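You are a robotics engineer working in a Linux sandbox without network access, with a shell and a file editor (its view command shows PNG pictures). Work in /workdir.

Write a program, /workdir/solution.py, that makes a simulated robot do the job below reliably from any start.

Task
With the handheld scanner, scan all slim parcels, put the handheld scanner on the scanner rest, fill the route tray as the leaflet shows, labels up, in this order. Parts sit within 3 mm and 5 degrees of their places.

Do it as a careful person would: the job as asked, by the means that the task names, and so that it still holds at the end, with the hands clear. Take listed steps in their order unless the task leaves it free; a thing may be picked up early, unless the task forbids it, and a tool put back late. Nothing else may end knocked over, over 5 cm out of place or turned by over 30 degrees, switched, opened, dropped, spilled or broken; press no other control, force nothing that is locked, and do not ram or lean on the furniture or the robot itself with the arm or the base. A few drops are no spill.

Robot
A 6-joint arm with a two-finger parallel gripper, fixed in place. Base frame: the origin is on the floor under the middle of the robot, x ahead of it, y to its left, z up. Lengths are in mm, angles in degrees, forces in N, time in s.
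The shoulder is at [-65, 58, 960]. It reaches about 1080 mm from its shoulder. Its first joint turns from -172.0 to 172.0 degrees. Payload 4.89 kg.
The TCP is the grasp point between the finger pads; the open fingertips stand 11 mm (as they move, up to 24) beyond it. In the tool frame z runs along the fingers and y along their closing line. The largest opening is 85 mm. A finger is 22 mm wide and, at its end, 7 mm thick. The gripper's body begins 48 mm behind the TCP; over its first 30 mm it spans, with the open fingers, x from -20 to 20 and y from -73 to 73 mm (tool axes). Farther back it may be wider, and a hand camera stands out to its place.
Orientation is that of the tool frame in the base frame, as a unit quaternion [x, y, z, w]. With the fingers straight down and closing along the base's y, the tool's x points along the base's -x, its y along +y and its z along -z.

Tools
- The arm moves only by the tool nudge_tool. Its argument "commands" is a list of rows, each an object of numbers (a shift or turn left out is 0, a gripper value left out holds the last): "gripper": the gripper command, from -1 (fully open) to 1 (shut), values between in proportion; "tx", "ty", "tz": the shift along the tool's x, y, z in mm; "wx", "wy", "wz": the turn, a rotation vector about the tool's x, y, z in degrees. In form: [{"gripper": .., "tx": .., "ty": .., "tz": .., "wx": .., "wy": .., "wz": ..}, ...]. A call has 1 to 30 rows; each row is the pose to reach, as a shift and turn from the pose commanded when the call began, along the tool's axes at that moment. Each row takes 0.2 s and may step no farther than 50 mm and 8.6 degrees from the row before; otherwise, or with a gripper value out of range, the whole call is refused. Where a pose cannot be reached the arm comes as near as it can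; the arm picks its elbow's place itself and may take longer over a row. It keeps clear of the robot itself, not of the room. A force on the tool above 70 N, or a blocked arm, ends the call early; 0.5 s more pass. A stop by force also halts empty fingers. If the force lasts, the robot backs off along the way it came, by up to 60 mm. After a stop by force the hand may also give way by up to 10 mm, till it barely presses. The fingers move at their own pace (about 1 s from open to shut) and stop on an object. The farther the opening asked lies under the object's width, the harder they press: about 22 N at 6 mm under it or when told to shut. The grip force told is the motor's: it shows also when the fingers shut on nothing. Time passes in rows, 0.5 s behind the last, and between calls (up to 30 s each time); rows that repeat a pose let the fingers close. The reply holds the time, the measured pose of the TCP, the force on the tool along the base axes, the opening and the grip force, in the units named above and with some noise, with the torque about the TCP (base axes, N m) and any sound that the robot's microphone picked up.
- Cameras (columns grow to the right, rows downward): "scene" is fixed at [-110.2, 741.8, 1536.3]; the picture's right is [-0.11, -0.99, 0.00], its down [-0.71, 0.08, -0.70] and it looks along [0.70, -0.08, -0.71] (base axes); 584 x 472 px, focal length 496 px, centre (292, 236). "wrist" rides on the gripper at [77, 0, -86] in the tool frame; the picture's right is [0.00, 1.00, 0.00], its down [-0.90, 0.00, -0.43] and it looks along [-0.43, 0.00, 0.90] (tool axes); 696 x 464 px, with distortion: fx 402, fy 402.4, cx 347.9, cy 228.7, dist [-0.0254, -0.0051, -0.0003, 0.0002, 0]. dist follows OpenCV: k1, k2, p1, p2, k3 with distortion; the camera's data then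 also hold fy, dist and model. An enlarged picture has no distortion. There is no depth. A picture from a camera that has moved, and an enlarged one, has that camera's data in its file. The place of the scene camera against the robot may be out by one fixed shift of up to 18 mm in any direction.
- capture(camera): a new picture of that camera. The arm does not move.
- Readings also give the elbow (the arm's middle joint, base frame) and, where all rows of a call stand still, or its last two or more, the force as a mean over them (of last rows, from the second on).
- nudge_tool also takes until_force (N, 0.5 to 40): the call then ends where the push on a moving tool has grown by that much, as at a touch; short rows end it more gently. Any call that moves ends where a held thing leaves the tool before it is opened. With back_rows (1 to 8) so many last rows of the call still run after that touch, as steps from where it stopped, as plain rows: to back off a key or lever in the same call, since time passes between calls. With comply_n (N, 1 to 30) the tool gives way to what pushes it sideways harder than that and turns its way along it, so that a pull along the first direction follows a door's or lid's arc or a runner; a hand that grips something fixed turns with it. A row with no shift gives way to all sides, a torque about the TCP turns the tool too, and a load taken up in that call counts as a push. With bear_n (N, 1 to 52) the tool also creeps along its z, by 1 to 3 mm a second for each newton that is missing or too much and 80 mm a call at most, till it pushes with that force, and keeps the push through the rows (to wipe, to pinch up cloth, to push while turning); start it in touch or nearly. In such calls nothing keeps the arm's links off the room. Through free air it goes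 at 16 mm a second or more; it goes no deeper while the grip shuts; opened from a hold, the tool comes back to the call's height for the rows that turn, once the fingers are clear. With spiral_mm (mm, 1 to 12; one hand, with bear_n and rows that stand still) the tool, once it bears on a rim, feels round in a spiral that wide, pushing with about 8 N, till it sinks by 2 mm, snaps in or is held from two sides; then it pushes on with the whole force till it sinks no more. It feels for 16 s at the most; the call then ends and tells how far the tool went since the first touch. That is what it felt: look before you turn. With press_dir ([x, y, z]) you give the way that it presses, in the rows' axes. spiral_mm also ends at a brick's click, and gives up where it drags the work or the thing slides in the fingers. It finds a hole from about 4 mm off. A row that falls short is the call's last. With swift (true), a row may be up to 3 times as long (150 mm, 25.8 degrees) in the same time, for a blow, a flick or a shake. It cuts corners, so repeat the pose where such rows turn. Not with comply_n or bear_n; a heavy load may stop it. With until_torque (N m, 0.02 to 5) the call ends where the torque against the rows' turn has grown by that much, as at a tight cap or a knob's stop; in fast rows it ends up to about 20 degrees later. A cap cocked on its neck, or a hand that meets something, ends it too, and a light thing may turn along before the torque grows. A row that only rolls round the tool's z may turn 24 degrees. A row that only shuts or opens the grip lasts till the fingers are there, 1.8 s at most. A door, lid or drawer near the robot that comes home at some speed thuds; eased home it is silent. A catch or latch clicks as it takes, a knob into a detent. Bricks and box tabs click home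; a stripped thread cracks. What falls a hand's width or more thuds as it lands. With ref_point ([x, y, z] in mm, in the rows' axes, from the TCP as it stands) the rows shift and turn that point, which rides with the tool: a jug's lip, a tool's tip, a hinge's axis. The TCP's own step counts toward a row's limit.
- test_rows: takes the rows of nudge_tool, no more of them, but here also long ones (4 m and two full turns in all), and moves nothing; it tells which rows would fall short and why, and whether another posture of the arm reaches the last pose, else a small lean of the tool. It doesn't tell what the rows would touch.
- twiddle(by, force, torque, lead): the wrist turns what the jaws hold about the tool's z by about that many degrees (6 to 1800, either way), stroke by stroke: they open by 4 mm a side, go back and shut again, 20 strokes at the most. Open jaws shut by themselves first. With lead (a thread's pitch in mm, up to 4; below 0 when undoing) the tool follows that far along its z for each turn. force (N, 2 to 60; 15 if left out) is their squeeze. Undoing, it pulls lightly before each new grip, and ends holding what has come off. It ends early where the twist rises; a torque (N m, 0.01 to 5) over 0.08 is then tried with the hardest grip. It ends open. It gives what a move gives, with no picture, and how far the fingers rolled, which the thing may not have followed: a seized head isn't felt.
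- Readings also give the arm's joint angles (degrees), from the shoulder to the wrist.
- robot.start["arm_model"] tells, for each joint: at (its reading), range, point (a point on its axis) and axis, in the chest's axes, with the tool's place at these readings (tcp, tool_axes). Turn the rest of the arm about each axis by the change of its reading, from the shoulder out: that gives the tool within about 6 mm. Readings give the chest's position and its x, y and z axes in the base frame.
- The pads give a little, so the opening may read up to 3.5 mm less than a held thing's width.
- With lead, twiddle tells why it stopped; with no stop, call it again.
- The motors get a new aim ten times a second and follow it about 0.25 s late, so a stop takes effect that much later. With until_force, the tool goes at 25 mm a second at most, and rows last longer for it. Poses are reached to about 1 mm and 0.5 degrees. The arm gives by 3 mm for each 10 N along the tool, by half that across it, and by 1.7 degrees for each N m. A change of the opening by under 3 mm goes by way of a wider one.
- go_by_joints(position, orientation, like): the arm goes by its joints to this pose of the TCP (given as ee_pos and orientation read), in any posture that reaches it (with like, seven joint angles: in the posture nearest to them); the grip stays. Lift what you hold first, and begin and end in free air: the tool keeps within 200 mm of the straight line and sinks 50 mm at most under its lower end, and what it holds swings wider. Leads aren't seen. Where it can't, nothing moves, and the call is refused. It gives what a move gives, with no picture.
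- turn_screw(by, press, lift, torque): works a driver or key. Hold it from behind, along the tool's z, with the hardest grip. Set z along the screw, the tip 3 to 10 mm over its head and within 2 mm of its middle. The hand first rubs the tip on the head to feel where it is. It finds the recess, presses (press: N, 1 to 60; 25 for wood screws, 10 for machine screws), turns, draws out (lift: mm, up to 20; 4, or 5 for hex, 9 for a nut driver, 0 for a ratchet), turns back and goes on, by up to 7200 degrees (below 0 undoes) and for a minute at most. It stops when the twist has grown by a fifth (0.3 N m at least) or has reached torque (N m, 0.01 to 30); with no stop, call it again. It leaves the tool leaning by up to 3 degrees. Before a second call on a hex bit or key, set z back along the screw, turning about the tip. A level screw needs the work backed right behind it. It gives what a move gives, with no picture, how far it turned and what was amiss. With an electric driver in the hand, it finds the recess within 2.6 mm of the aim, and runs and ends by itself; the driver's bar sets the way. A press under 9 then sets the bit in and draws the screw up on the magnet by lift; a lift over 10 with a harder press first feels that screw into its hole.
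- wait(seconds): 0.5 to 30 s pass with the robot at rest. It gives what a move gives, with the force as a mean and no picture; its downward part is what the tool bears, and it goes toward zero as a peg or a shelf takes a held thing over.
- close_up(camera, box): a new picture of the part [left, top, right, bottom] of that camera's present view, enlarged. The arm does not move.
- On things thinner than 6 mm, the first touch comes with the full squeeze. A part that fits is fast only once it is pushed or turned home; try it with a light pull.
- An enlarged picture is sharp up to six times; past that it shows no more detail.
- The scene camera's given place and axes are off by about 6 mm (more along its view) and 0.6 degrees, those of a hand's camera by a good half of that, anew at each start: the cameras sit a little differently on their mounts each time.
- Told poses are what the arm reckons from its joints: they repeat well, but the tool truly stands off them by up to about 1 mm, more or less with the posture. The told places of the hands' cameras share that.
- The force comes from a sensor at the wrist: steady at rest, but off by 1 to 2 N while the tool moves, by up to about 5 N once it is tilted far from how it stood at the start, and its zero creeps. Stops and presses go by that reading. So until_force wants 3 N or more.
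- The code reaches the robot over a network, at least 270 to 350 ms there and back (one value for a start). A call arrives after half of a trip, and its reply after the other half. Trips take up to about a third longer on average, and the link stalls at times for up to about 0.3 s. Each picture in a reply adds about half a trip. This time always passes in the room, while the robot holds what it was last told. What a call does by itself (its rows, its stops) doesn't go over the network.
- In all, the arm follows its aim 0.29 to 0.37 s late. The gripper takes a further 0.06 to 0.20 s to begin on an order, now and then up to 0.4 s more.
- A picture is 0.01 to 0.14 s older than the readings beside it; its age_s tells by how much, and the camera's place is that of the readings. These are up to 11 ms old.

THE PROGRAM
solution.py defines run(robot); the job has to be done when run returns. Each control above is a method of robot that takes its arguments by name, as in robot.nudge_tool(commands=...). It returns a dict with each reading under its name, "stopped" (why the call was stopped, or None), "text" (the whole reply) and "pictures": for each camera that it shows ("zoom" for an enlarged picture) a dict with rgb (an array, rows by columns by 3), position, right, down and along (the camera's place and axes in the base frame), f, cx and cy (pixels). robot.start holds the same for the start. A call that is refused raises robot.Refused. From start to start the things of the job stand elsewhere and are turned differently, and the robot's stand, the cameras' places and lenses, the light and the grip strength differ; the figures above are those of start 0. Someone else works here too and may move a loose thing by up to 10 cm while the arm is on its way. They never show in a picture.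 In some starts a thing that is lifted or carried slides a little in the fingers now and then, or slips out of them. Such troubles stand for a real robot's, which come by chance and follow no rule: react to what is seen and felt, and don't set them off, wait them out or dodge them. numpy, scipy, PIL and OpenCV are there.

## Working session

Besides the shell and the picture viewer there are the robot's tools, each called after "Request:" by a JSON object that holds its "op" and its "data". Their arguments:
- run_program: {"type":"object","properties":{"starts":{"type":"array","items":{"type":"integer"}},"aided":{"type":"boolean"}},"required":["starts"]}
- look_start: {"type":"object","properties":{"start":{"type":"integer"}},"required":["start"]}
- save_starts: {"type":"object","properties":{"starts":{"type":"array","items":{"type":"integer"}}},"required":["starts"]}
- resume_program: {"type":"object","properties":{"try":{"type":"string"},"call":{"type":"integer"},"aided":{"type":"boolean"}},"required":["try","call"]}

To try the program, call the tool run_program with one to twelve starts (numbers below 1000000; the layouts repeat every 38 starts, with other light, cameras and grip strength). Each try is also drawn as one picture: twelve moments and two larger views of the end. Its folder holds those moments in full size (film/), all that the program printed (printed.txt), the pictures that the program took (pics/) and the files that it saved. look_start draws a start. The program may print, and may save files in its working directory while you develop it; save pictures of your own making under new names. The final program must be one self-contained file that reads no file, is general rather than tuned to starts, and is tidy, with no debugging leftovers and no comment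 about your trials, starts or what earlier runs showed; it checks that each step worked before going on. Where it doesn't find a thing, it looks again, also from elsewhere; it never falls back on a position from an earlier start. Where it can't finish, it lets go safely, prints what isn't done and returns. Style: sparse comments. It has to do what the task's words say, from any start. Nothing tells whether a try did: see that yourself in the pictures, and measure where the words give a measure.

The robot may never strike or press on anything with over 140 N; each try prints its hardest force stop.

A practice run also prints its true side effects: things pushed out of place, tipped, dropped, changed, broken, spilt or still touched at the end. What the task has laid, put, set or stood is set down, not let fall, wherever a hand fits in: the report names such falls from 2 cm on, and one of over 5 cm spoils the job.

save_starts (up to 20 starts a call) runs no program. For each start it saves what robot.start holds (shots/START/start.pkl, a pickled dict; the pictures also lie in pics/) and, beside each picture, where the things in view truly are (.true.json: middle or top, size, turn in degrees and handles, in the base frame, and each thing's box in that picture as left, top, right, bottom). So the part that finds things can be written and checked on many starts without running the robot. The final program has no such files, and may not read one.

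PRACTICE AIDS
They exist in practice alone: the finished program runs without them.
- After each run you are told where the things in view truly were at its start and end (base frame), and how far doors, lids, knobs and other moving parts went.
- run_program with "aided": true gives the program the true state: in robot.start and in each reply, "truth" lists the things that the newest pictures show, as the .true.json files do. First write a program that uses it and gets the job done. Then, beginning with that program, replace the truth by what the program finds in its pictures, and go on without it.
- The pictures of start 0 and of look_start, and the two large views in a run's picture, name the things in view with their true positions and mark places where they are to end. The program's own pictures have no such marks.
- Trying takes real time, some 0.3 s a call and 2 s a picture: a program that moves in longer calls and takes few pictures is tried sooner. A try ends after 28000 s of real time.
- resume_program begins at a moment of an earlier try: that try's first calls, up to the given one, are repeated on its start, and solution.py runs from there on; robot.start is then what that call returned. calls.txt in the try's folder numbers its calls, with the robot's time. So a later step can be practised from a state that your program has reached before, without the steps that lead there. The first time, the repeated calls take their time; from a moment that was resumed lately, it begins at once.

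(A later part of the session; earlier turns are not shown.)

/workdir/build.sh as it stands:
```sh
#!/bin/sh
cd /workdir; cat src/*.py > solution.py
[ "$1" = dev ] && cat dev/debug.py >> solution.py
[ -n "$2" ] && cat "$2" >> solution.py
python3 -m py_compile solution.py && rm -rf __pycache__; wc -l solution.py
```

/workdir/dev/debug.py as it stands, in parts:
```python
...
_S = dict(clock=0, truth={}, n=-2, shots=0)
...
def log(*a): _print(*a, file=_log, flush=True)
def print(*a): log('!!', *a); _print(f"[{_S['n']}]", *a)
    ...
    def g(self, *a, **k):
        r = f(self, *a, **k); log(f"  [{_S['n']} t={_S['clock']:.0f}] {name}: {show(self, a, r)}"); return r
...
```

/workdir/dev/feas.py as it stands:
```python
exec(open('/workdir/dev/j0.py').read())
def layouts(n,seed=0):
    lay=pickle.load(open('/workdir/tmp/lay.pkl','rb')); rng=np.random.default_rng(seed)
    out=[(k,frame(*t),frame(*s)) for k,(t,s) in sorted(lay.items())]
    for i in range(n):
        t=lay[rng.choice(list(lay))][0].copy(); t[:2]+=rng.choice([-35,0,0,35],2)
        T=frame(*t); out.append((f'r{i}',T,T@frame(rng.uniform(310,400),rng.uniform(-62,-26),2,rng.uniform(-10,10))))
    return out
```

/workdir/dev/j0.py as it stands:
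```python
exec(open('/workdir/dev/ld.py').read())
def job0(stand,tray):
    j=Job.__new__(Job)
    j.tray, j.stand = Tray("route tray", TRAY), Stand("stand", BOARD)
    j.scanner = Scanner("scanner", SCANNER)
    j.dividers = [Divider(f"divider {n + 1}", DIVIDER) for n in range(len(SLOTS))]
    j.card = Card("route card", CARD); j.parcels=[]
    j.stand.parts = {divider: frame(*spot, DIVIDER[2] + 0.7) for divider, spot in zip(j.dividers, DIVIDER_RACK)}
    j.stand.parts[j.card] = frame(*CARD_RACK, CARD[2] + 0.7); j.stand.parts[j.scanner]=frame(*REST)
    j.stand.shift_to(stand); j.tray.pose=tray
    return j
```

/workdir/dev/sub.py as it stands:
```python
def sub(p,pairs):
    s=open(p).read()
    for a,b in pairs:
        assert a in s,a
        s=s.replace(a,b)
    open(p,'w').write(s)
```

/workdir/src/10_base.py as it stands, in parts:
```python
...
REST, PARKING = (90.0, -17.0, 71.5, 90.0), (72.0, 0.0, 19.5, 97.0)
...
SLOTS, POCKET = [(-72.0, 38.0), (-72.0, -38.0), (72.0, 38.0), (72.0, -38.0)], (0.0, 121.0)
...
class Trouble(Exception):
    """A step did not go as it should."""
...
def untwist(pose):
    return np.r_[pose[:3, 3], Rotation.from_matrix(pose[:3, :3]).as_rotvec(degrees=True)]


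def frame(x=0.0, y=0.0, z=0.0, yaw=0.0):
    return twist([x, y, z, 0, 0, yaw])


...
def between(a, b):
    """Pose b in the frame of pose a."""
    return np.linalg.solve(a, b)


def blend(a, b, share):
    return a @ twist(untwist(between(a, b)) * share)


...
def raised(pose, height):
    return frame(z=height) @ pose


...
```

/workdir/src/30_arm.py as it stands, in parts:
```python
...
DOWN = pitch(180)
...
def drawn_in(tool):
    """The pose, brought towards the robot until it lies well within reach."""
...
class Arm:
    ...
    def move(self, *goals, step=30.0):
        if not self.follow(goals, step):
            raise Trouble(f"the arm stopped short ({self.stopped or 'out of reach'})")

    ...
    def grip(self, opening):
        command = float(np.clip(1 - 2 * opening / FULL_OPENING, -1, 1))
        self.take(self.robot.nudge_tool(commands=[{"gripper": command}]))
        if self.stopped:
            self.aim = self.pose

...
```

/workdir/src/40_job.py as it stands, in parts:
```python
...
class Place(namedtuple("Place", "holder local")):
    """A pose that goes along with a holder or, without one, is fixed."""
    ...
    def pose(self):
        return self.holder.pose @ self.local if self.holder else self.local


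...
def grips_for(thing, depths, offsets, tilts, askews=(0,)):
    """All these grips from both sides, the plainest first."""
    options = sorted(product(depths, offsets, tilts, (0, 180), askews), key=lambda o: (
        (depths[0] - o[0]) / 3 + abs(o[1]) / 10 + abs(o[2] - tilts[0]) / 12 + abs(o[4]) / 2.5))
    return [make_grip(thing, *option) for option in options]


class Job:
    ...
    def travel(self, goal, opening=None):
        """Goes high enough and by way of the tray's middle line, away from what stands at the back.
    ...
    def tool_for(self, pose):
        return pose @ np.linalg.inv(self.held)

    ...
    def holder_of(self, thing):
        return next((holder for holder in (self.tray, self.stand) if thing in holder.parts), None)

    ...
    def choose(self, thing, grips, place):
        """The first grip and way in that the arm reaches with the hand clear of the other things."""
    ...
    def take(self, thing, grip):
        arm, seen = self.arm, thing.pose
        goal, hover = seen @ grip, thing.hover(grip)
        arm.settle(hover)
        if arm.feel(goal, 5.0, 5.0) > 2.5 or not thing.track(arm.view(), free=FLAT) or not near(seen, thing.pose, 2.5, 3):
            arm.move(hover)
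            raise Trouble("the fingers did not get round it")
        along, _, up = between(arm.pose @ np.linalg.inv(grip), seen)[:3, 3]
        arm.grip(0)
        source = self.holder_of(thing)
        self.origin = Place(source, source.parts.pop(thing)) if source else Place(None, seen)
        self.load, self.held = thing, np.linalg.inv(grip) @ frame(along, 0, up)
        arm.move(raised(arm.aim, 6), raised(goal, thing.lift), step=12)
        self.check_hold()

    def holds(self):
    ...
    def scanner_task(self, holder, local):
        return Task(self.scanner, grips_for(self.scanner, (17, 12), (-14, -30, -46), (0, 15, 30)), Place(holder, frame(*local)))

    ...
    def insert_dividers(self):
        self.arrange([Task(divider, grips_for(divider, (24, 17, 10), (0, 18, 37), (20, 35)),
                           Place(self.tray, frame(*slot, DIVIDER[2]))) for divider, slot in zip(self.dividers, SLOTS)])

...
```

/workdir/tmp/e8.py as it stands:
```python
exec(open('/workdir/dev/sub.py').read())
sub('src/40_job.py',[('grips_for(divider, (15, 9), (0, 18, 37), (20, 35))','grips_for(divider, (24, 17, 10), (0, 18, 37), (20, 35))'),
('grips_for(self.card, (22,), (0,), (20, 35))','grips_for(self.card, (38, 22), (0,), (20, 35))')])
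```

```bash
cd /workdir && ./lg 032_start2 277 340 | grep -v "feel step [45].0 left"; echo; ./lg 032_start18 303 345 | grep -v "feel step [45].0 left"
```

```text
 [277] track route tray ok d=[ 0.19 0.32 0. 0. -0. 0.01] share=0.88 n=268 at [625.21 438.05 756. -48.5 ]
 [277] track divider 3 ok d=[ 0. 0.43 -0.24 0. -0. -0. ] share=1.00 n=50 at [701.7 409.58 785.76 -48.51]
 [277 t=554] sits: divider 3 True [ 0. 0.43 -0.24 0. -0. -0. ]
 [277 t=554] choose: divider 4 grip [45.36 0. 9.73] z [-0.34 0. -0.94] x -0.9 place [ 72. -38. 30. 0. 0. 0.]
 [281] track stand ok d=[-0.09 0.01 0. 0. -0. 0.04] share=0.99 n=254 at [839.24 142.05 758. -46.4 ]
 [281] track divider 4 ok d=[ 0.24 -0.04 0.21 0. -0. -0.02] share=1.00 n=50 at [826.97 212.88 788.91 -46.42]
 [286] track divider 4 ok d=[ 0.13 -0.18 0. 0. -0. 0.03] share=1.00 n=42 at [826.93 212.67 788.91 -46.39]
 [287] shut w=11.6 f=24.9
 [289] track divider 4 ok d=[ 0. -2.02 0. -0. 0. -0. ] share=0.75 n=18 at [825.77 211.62 849.02 -46.24]
 [292] track divider 4 ok d=[-0. 0.15 0. -0. 0. 0. ] share=0.71 n=17 at [645.37 360.01 846.22 -48.54]
 [292] track route tray ok d=[-0.13 -0.08 0. 0. -0. 0.01] share=0.94 n=285 at [625.07 438.09 756. -48.5 ]
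 [296 t=588] STOP row 8: touch F=[ 1.1 -0.4 1.2] at [676.4 326.3 832. ] w=4.0
 [297 t=589] STOP row 4: touch F=[ 1. -0.2 1.2] at [676.5 326.3 831.9] w=4.0
 [297] feel step 1.0 left [ 0.61 0.18 15.72] F=[ 1. -0.2 1.2] w=4.0
 [299 t=593] STOP row 5: touch F=[0.7 0.2 1. ] at [677.1 325.2 832. ] w=4.0
 [300 t=594] STOP row 4: touch F=[0.7 0. 1.4] at [677.2 325.2 831.9] w=4.0
 [300] feel step 1.0 left [ 0.51 -0.03 15.72] F=[0.7 0. 1.4] w=4.0
 [303 t=600] STOP row 9: touch F=[0. 0. 0.5] at [674.1 327.4 823.9] w=4.0
 [303] feel step 1.0 left [-1. 0.38 7.72] F=[0. 0. 0.5] w=4.0
 [305 t=604] STOP row 3: touch F=[0.4 0. 0.9] at [677. 326.3 832.2] w=4.0
 [306 t=605] STOP row 4: touch F=[0.7 0. 1. ] at [676.5 326.3 832.1] w=4.0
 [306] feel step 1.0 left [-0.07 -0.42 15.92] F=[0.7 0. 1. ] w=4.0
 [309] feel step 1.0 left [-0.32 -0.23 0.02] F=[ 0.7 -0.2 0.7] w=4.0
 [310 t=615] STOP row 7: touch F=[-1.7 1.6 0. ] at [674.1 326.2 807.1] w=4.0
 [310] feel step 2.0 left [-1.12 0.67 40.92] F=[-1.7 1.6 0. ] w=4.0
 [311 t=617] STOP row 5: touch F=[-2.6 1.8 1.5] at [674.5 326.7 803. ] w=4.0
 [311] feel step 2.0 left [-0.72 1.17 36.82] F=[-2.6 1.8 1.5] w=4.0
 [314] track route tray ok d=[ 0.76 -0.07 0. 0. -0. 0.21] share=0.81 n=321 at [625.51 437.47 756. -48.28]
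 [314] track divider 4 ok d=[ 1.03 0.04 0.35 0. -0. 0.21] share=0.50 n=47 at [645.78 357.7 786.35 -48.07]
 [314 t=621] sits: divider 4 True [ 1.03 0.04 0.35 0. -0. 0.21]
 [316] track route tray ok d=[-0.14 -0.26 0. 0. -0. -0.04] share=0.86 n=593 at [625.22 437.4 756. -48.32]
 [316] track divider 1 ok d=[ 0.27 0.02 0. 0. -0. 0.22] share=1.00 n=50 at [606.15 516.42 785.95 -48.12]
 [316 t=627] sits: divider 1 True [ 0.29 0.29 -0.05 0. -0. 0.2 ]
 [316] track divider 2 ok d=[ 0.22 0.23 0. 0. -0. 0.04] share=1.00 n=50 at [549.62 466.1 785.58 -48.35]
 [316 t=627] sits: divider 2 True [ 0.3 0.62 -0.42 0. -0. -0.03]
 [316] track divider 3 ok d=[ 0.1 0.06 0. 0. -0. 0.08] share=1.00 n=47 at [701.92 409.14 785.76 -48.25]
 [316 t=627] sits: divider 3 True [ 0.1 0.49 -0.24 0. -0. 0.07]
 [316] track divider 4 ok d=[ 0.47 5.81 0. 0. -0. -4.82] share=0.50 n=46 at [650.07 361.15 786.35 -52.93]
 [316 t=627] sits: divider 4 False [ 1.47 5.85 0.35 0. -0. -4.61]
 [316 t=627] choose: divider 4 grip [8.36 0. 2.73] z [-0.34 0. -0.94] x -0.9 place [ 72. -38. 30. 0. 0. 0.]
 [320] track route tray ok d=[ 0.23 0.63 0. 0. -0. -0.05] share=0.85 n=304 at [625.85 437.65 756. -48.37]
 [320] track divider 4 ok d=[-1.14 -0.52 1.93 0. -0. 0.77] share=1.00 n=47 at [644.84 358.35 788.28 -47.39]
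 [320 t=636] choose: divider 4 grip [8.36 0. 2.73] z [-0.34 0. -0.94] x -0.9 place [ 72. -38. 30. 0. 0. 0.]
 [322] track route tray ok d=[-0.18 -0.09 0. 0. -0. -0.01] share=0.85 n=318 at [625.66 437.72 756. -48.38]
 [322] track divider 4 ok d=[ 0.25 0.71 -0.53 0. -0. -0.82] share=1.00 n=50 at [645.33 358.71 787.75 -48.22]
 [322 t=638] sits: divider 4 True [ 0.13 0.23 1.75 0. -0. 0.16]
 [322 t=638] choose: route card grip [ 8.34 0. -11.32] z [-0.34 0. -0.94] x -0.9 place [ 0. 121. 80. 0. 0. 0.]
 [325] track stand ok d=[-4.5 -0.27 0. 0. -0. 1.16] share=0.67 n=120 at [835.95 145.12 758. -45.23]
 [328] track stand ok d=[-0.37 -0.34 0. 0. 0. -1.86] share=0.45 n=194 at [835.45 145.13 758. -45.24]
 [330] track route card ok d=[ 3.13 0.56 0. 0. -0. -1.72] share=0.90 n=22 at [ 811.04 263.86 829. -111.72]
 [330 t=654] choose: route card grip [ 8.34 0. -11.32] z [-0.34 0. -0.94] x -0.9 place [ 0. 121. 80. 0. 0. 0.]
 [335] track stand FAIL d=[-0.08 0.68 0. 0. -0. 0.06] share=0.12 n=77 at [835.88 145.67 758. -45.18]
 [338] track stand FAIL d=[ 3.69 0.3 0. 0. -0. 0.03] share=0.27 n=186 at [838.26 142.72 758. -45.21]
 [340] track stand ok d=[ 1.41 2.76 0. 0. 0. -1.86] share=0.48 n=196 at [835.67 145.57 758. -45.24]

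 [303] track route tray ok d=[-0.15 0.07 0. 0. -0. 0.05] share=0.80 n=282 at [590.82 474.04 756. -48.58]
 [303] track divider 3 ok d=[-0.31 0.28 -0.65 0. -0. 0.01] share=1.00 n=50 at [666.95 445.61 785.35 -48.57]
 [303 t=593] sits: divider 3 True [-0.31 0.28 -0.65 0. -0. 0.01]
 [303 t=593] choose: divider 4 grip [45.36 0. 9.73] z [-0.34 0. -0.94] x -0.9 place [ 72. -38. 30. 0. 0. 0.]
 [307] track stand ok d=[ 0.04 0.12 0. 0. -0. -0.03] share=0.86 n=202 at [761.25 194.81 758. -49.83]
 [307] track divider 4 ok d=[-0.16 -0.06 -0.57 0. -0. -0.01] share=1.00 n=50 at [752.96 266.54 788.13 -49.84]
 [312] track divider 4 ok d=[ 0.39 0.14 0. 0. -0. -0.08] share=1.00 n=43 at [753.32 266.33 788.13 -49.92]
 [313] shut w=12.8 f=21.2
 [315] track divider 4 ok d=[-0. -0.19 0. 0. -0. -0. ] share=1.00 n=24 at [753.11 265.99 848.03 -49.68]
 [318] track divider 4 ok d=[ 0. 0.23 0. 0. -0. 0. ] share=0.96 n=24 at [610.54 395.91 846.72 -48.69]
 [318] track route tray ok d=[ 0.31 0.12 0. 0. -0. -0.05] share=0.89 n=282 at [591.12 473.89 756. -48.63]
 [323] feel step 1.0 left [ 0.4 0.03 -0.3 ] F=[1.2 0. 0.5] w=4.1
 [324 t=631] STOP row 9: touch F=[-0.4 0. 1. ] at [638.7 362.5 804.3] w=4.1
 [324] feel step 2.0 left [-0.9 1.23 37.9 ] F=[-0.4 0. 1. ] w=4.1
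 [325 t=633] STOP row 4: touch F=[0.5 0.5 0.8] at [638.6 362.4 804.3] w=4.1
 [325] feel step 2.0 left [-1. 1.13 37.9 ] F=[0.5 0.5 0.8] w=4.1
 [328] track route tray ok d=[-0.01 -0.04 0. 0. -0. 0.01] share=0.79 n=277 at [591.08 473.86 756. -48.62]
 [328] track divider 4 ok d=[ 0.1 0.66 2.43 0. -0. -0.38] share=0.67 n=48 at [610.73 395.08 788.43 -49. ]
 [328 t=637] sits: divider 4 True [ 0.1 0.66 2.43 0. -0. -0.38]
 [330] track route tray ok d=[ 0.39 0.48 0. 0. -0. 0.01] share=0.86 n=585 at [591.7 473.89 756. -48.61]
 [330] track divider 1 ok d=[ 0.29 0.18 0. 0. -0. -0.02] share=1.00 n=47 at [573.61 552.67 785.26 -48.64]
 [330 t=643] sits: divider 1 True [ 0.93 0.51 -0.74 0. -0. -0.03]
 [330] track divider 2 ok d=[ 0.2 0.17 0. 0. -0. 0.14] share=1.00 n=47 at [515.41 503.33 785.03 -48.45]
 [330 t=643] sits: divider 2 True [-0.54 0.23 -0.97 0. -0. 0.16]
 [330] track divider 3 ok d=[ 0.13 0.34 0. 0. -0. 0.02] share=1.00 n=50 at [668.17 445.54 785.35 -48.58]
 [330 t=643] sits: divider 3 True [-0.18 0.62 -0.65 0. -0. 0.03]
 [330] track divider 4 ok d=[ 0.39 3.95 0. 0. -0. -4.14] share=0.50 n=46 at [614.59 397.41 788.43 -53.14]
 [330 t=643] sits: divider 4 False [ 0.51 4.6 2.43 0. -0. -4.53]
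 [330 t=643] choose: divider 4 grip [8.36 0. 2.73] z [-0.34 0. -0.94] x -0.9 place [ 72. -38. 30. 0. 0. 0.]
 [334] track route tray ok d=[-0.57 -0.1 0. 0. -0. -0.05] share=0.86 n=318 at [591.25 474.25 756. -48.66]
 [334] track divider 4 ok d=[-0.13 -0.87 -1.05 0. -0. 0.99] share=1.00 n=46 at [610.1 394.98 787.38 -48.05]
 [334 t=651] choose: divider 4 grip [8.36 0. 2.73] z [-0.34 0. -0.94] x -0.9 place [ 72. -38. 30. 0. 0. 0.]
 [336] track route tray ok d=[ 0.01 -0.28 0. 0. -0. 0.03] share=0.87 n=311 at [591.04 474.06 756. -48.63]
 [336] track divider 4 ok d=[ 0.18 0.88 -0.02 0. -0. -1.01] share=1.00 n=50 at [610.71 395.25 787.35 -49.02]
 [336 t=653] sits: divider 4 True [ 0.14 0.67 1.35 0. -0. -0.4 ]
 [336 t=653] choose: route card grip [ 8.34 0. -11.32] z [-0.34 0. -0.94] x -0.9 place [ 0. 121. 80. 0. 0. 0.]
 [339] track stand ok d=[-3.44 0.45 0. 0. -0. 0.15] share=0.87 n=166 at [759.38 197.72 758. -49.68]
 [341] track stand ok d=[ 0.74 0.26 0. 0. -0. -1.07] share=0.60 n=219 at [760.06 197.33 758. -49.7 ]
 [343] track route card ok d=[-0.25 1.35 0. 0. -0. -1.29] share=1.00 n=27 at [763.8 310.88 829. -49.67]
 [343 t=668] choose: route card grip [ 8.34 0. -11.32] z [-0.34 0. -0.94] x -0.9 place [ 0. 121. 80. 0. 0. 0.]
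```

```bash
cd /workdir && cat dev/slips.py | head -30; grep -h -B0 "left the tool" runs/0{23,24,25,26,27,29,32}_*/log.txt | grep STOP | wc -l;  for d in runs/0{23,24,25,26,27,29,32}_*; do awk -v d=$(basename $d) '/choose:/{match($0,/choose: [a-z]+ ?[A-Za-z0-9-]*/); th=substr($0,RSTART+8,RLENGTH-8)} /shut w/{match($0,/\[[0-9]+/); sh=substr($0,RSTART+1,RLENGTH-1)} /STOP.*left the tool/{match($0,/\[[0-9]+/); n=substr($0,RSTART+1,RLENGTH-1); match($0,/row [0-9]+/); r=substr($0,RSTART,RLENGTH); match($0,/at \[[^]]*\]/); print d, th, "call",n, "+" (n-sh), r, substr($0,RSTART,RLENGTH)}' $d/log.txt; done
```

```text
import glob,re,sys,numpy as np
for D in sorted(glob.glob('/workdir/runs/'+sys.argv[1])):
    try: L=open(D+'/log.txt').read().split('\n')
    except: continue
    held=False; out=[]
    for l in L:
        m=re.search(r'\[(\d+)\] shut w=([\d.]+)',l)
        if m and float(m[2])>1: held=True; c0=int(m[1])
        if 'left the tool' in l and 'STOP' in l: out.append(f'  OUT +{int(re.search(r"[(\d+)".replace("[","\\[",1),l)[1])-c0} '+' '.join(l.split())[:130]); held=False
        if 'feel step 2.0' in l: held=False
        m=re.search(r'\[(\d+)\] track (scanner|parcel \S+|divider \d|route card) (ok|FAIL) d=\[(.*?)\] share=(\S+)',l)
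        if m and held:
            d=np.array(m[4].split(),float)
            if np.abs(d).max()>1.8 or m[3]=='FAIL': out.append(f'  slide +{int(m[1])-c0} '+' '.join(l.split())[:120])
    print(D.split('/')[-1]); print('\n'.join(out[:8]))
17
024_start1 route card call 311 +3 row 19 at [641.4 507.  922.5]
026_start1 scanner grip call 219 +1 row 6 at [629.7 409.5 823.6]
026_start12 scanner grip call 77 +1 row 6 at [716.7 497.8 826.4]
026_start12 divider 4 call 301 +3 row 1 at [810.  369.5 844.5]
027_start11 divider 4 call 293 +1 row 7 at [840.8 175.5 860. ]
027_start11 route card call 334 +3 row 13 at [672.2 385.1 922.5]
029_start1 scanner grip call 27 +1 row 6 at [793.9 115.5 876.5]
029_start5 scanner grip call 122 +1 row 6 at [716.8 282.9 826.9]
029_start5 route card call 363 +1 row 6 at [898.6 137.8 882.8]
029_start5 parcel K-14 call 447 +1 row 8 at [421.2 458.8 881.5]
029_start6 scanner grip call 174 +3 row 12 at [549.1 460.  874.4]
029_start7 divider 1 call 222 +1 row 7 at [755.1 185.1 860.4]
032_start14 scanner grip call 180 +7 row 20 at [748.8 390.4 863.5]
032_start14 divider 2 call 585 +3 row 15 at [675.1 388.4 875.2]
032_start18 scanner grip call 47 +1 row 6 at [644.8 426.4 826.8]
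032_start7 scanner grip call 142 +3 row 8 at [686.4 444.9 867.5]
032_start7 divider 4 call 325 +3 row 11 at [743.1 332.  881.1]
```

```bash
cd /workdir && python3 - <<'E'
exec(open('dev/sub.py').read())
sub('src/40_job.py',[
("grips_for(divider, (24, 17, 10), (0, 18, 37), (20, 35))","grips_for(divider, (15, 9), (0, -27, 27, -37, 37), (20, 35))"),
("""        arm.grip(0)
        source = self.holder_of(thing)
""","""        arm.grip(0)
        if arm.opening > thing.size[1] + 3:
            arm.grip(thing.opening)
            arm.move(hover)
            raise Trouble("the fingers caught something else")
        source = self.holder_of(thing)
"""),
])
E
cat > tmp/a.py <<'E'
exec(open('/workdir/dev/feas.py').read())
from collections import Counter
C=Counter()
for k,T,S in layouts(40):
    j=job0(S,T)
    def ch(name,th,grips,place):
        try: g,w=j.choose(th,grips,place); C[name,tuple(np.round(g[:3,3]).tolist()),round(g[0,2],2),tuple(np.round(untwist(w)[3:]).tolist())]+=1
        except Trouble: C[name,'none']+=1; print(k,name,xyz(T),xyz(S))
    ch('scanner',*j.scanner_task(j.tray,PARKING))
    for n,(d,slot) in enumerate(zip(j.dividers,SLOTS)):
        place=Place(j.tray,frame(*slot,30))
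        ch(d.name,d,grips_for(d,(15,9),(0,-27,27,-37,37),(20,35)),place)
        del j.stand.parts[d]; d.pose=place.pose; j.tray.parts[d]=place.local
    ch('card',j.card,grips_for(j.card,(38,22),(0,),(20,35)),Place(j.tray,frame(*POCKET,80)))
for k in sorted(C,key=str): print(k,C[k])
E
python3 tmp/a.py | sed 's/np.float64//g'
```

```text
r2 card [731.26 508.14 756.   -48.65] [912.86 254.67 758.   -57.98]
r23 card [697.02 543.16 756.   -48.82] [898.4  243.01 758.   -40.2 ]
r38 card [731.26 508.14 756.   -48.65] [924.17 243.05 758.   -42.4 ]
('card', 'none') 3
('card', (-14.0, 0.0, -12.0), (0.57), (0.0, 0.0, 0.0)) 2
('card', (-8.0, 0.0, -11.0), (0.34), (0.0, 0.0, 0.0)) 6
('card', (-8.0, 0.0, -11.0), (0.34), (5.0, 0.0, 0.0)) 2
('card', (-8.0, 0.0, -11.0), (0.34), (6.0, 0.0, 0.0)) 7
('card', (8.0, 0.0, -11.0), (-0.34), (0.0, 0.0, 0.0)) 39
('divider 1', (8.0, 0.0, 12.0), (-0.34), (0.0, 0.0, 0.0)) 59
('divider 2', (8.0, 0.0, 12.0), (-0.34), (0.0, 0.0, 0.0)) 59
('divider 3', (-8.0, 0.0, 12.0), (0.34), (0.0, 0.0, 0.0)) 2
('divider 3', (8.0, 0.0, 12.0), (-0.34), (0.0, 0.0, 0.0)) 57
('divider 4', (-41.0, 0.0, 11.0), (0.57), (0.0, 0.0, 0.0)) 59
('scanner', (-14.0, 0.0, -3.0), (0.0), (0.0, 0.0, 97.0)) 57
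('scanner', (-18.0, 0.0, -0.0), (0.26), (0.0, 0.0, 97.0)) 2
```

```bash
cd /workdir && cat > dev/x_drop.py <<'E'
# lets sheets fall part of the way along the carry and records views of where they land
import pickle
Job.scan_parcels = lambda self: None
Job.return_scanner = lambda self: None
Job.place_parcels = lambda self: None
Job.check_scanner = lambda self: None
Job.inspect = lambda self, tasks: None
ATTEMPTS = 2
class Dropped(Exception): pass
def drop(self, place, rng):
    arm, th = self.arm, self.load
    goal = raised(self.tool_for(place.pose), th.lift)
    log_rows = []
    follow = arm.follow
    def cut(goals, step, **o):
        poses, start = [], arm.aim
        for g in goals:
            turn = np.linalg.norm(untwist(between(start, g))[3:])
            count = int(np.ceil(max(np.linalg.norm(g[:3, 3] - start[:3, 3]) / step, turn / 7, 1e-3)))
            poses += [blend(start, g, (k + 1) / count) for k in range(count)]; start = g
        n = int(rng.integers(3, max(4, min(len(poses) - 1, 24))))
        rows = [dict(zip(("tx", "ty", "tz", "wx", "wy", "wz"), untwist(between(arm.aim, p)).tolist())) for p in poses[:n + 2]]
        rows[n]['gripper'] = 0.6
        arm.take(arm.robot.nudge_tool(commands=rows)); arm.aim = arm.pose
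        log(f'  DROP {th.name} row {n}/{len(poses)}')
        raise Dropped
    arm.follow = cut
    try: self.travel(goal)
    finally: del arm.follow
_carry = Job.carry_over
_rng = None
def carry_over(self, place):
    global _rng
    if _rng is None: _rng = np.random.default_rng(int(self.tray.pose[0, 3] * 1000))
    if isinstance(self.load, Card) or _rng.random() < DROP_SHARE: drop(self, place, _rng)
    return _carry(self, place)
Job.carry_over = carry_over
DROP_SHARE = 0.6
_put = Job.put
_data = []
def put(self, thing, grips, place):
    try: _put(self, thing, grips, place)
    except Trouble as t: log('  gave up', t)
    except Dropped:
        arm = self.arm
        thing.pose, self.load = arm.pose @ self.held, None
        arm.grip(85)
        x, y = between(self.tray.pose, thing.pose)[:2, 3]
        rec = dict(name=thing.name, guess=thing.pose, tray=self.tray.pose, stand=self.stand.pose, mount=arm.mount, views=[],
                   others={t.name: (t.pose, self.holder_of(t) and self.holder_of(t).name) for t in (*self.dividers, self.card, self.scanner, *self.parcels)})
        for spot, h in (((x, min(y, 35)), 340), ((x + 20, min(y, 35) - 70), 230), ((x - 20, min(y, 35) + 70), 230)):
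            self.travel(drawn_in(self.tray.pose @ frame(spot[0], spot[1] - h / 4, h, 90) @ DOWN))
            r = self.robot.capture(camera='wrist'); _S['n'] += 1
            rec['views'].append((r['pictures']['wrist'], r.get('truth')))
        _data.append(rec); pickle.dump(_data, open('drops.pkl', 'wb'))
        thing.pose = raised(thing.pose, -300)
Job.put = put
E
./build.sh dev dev/x_drop.py
```

```text
1347 solution.py
```

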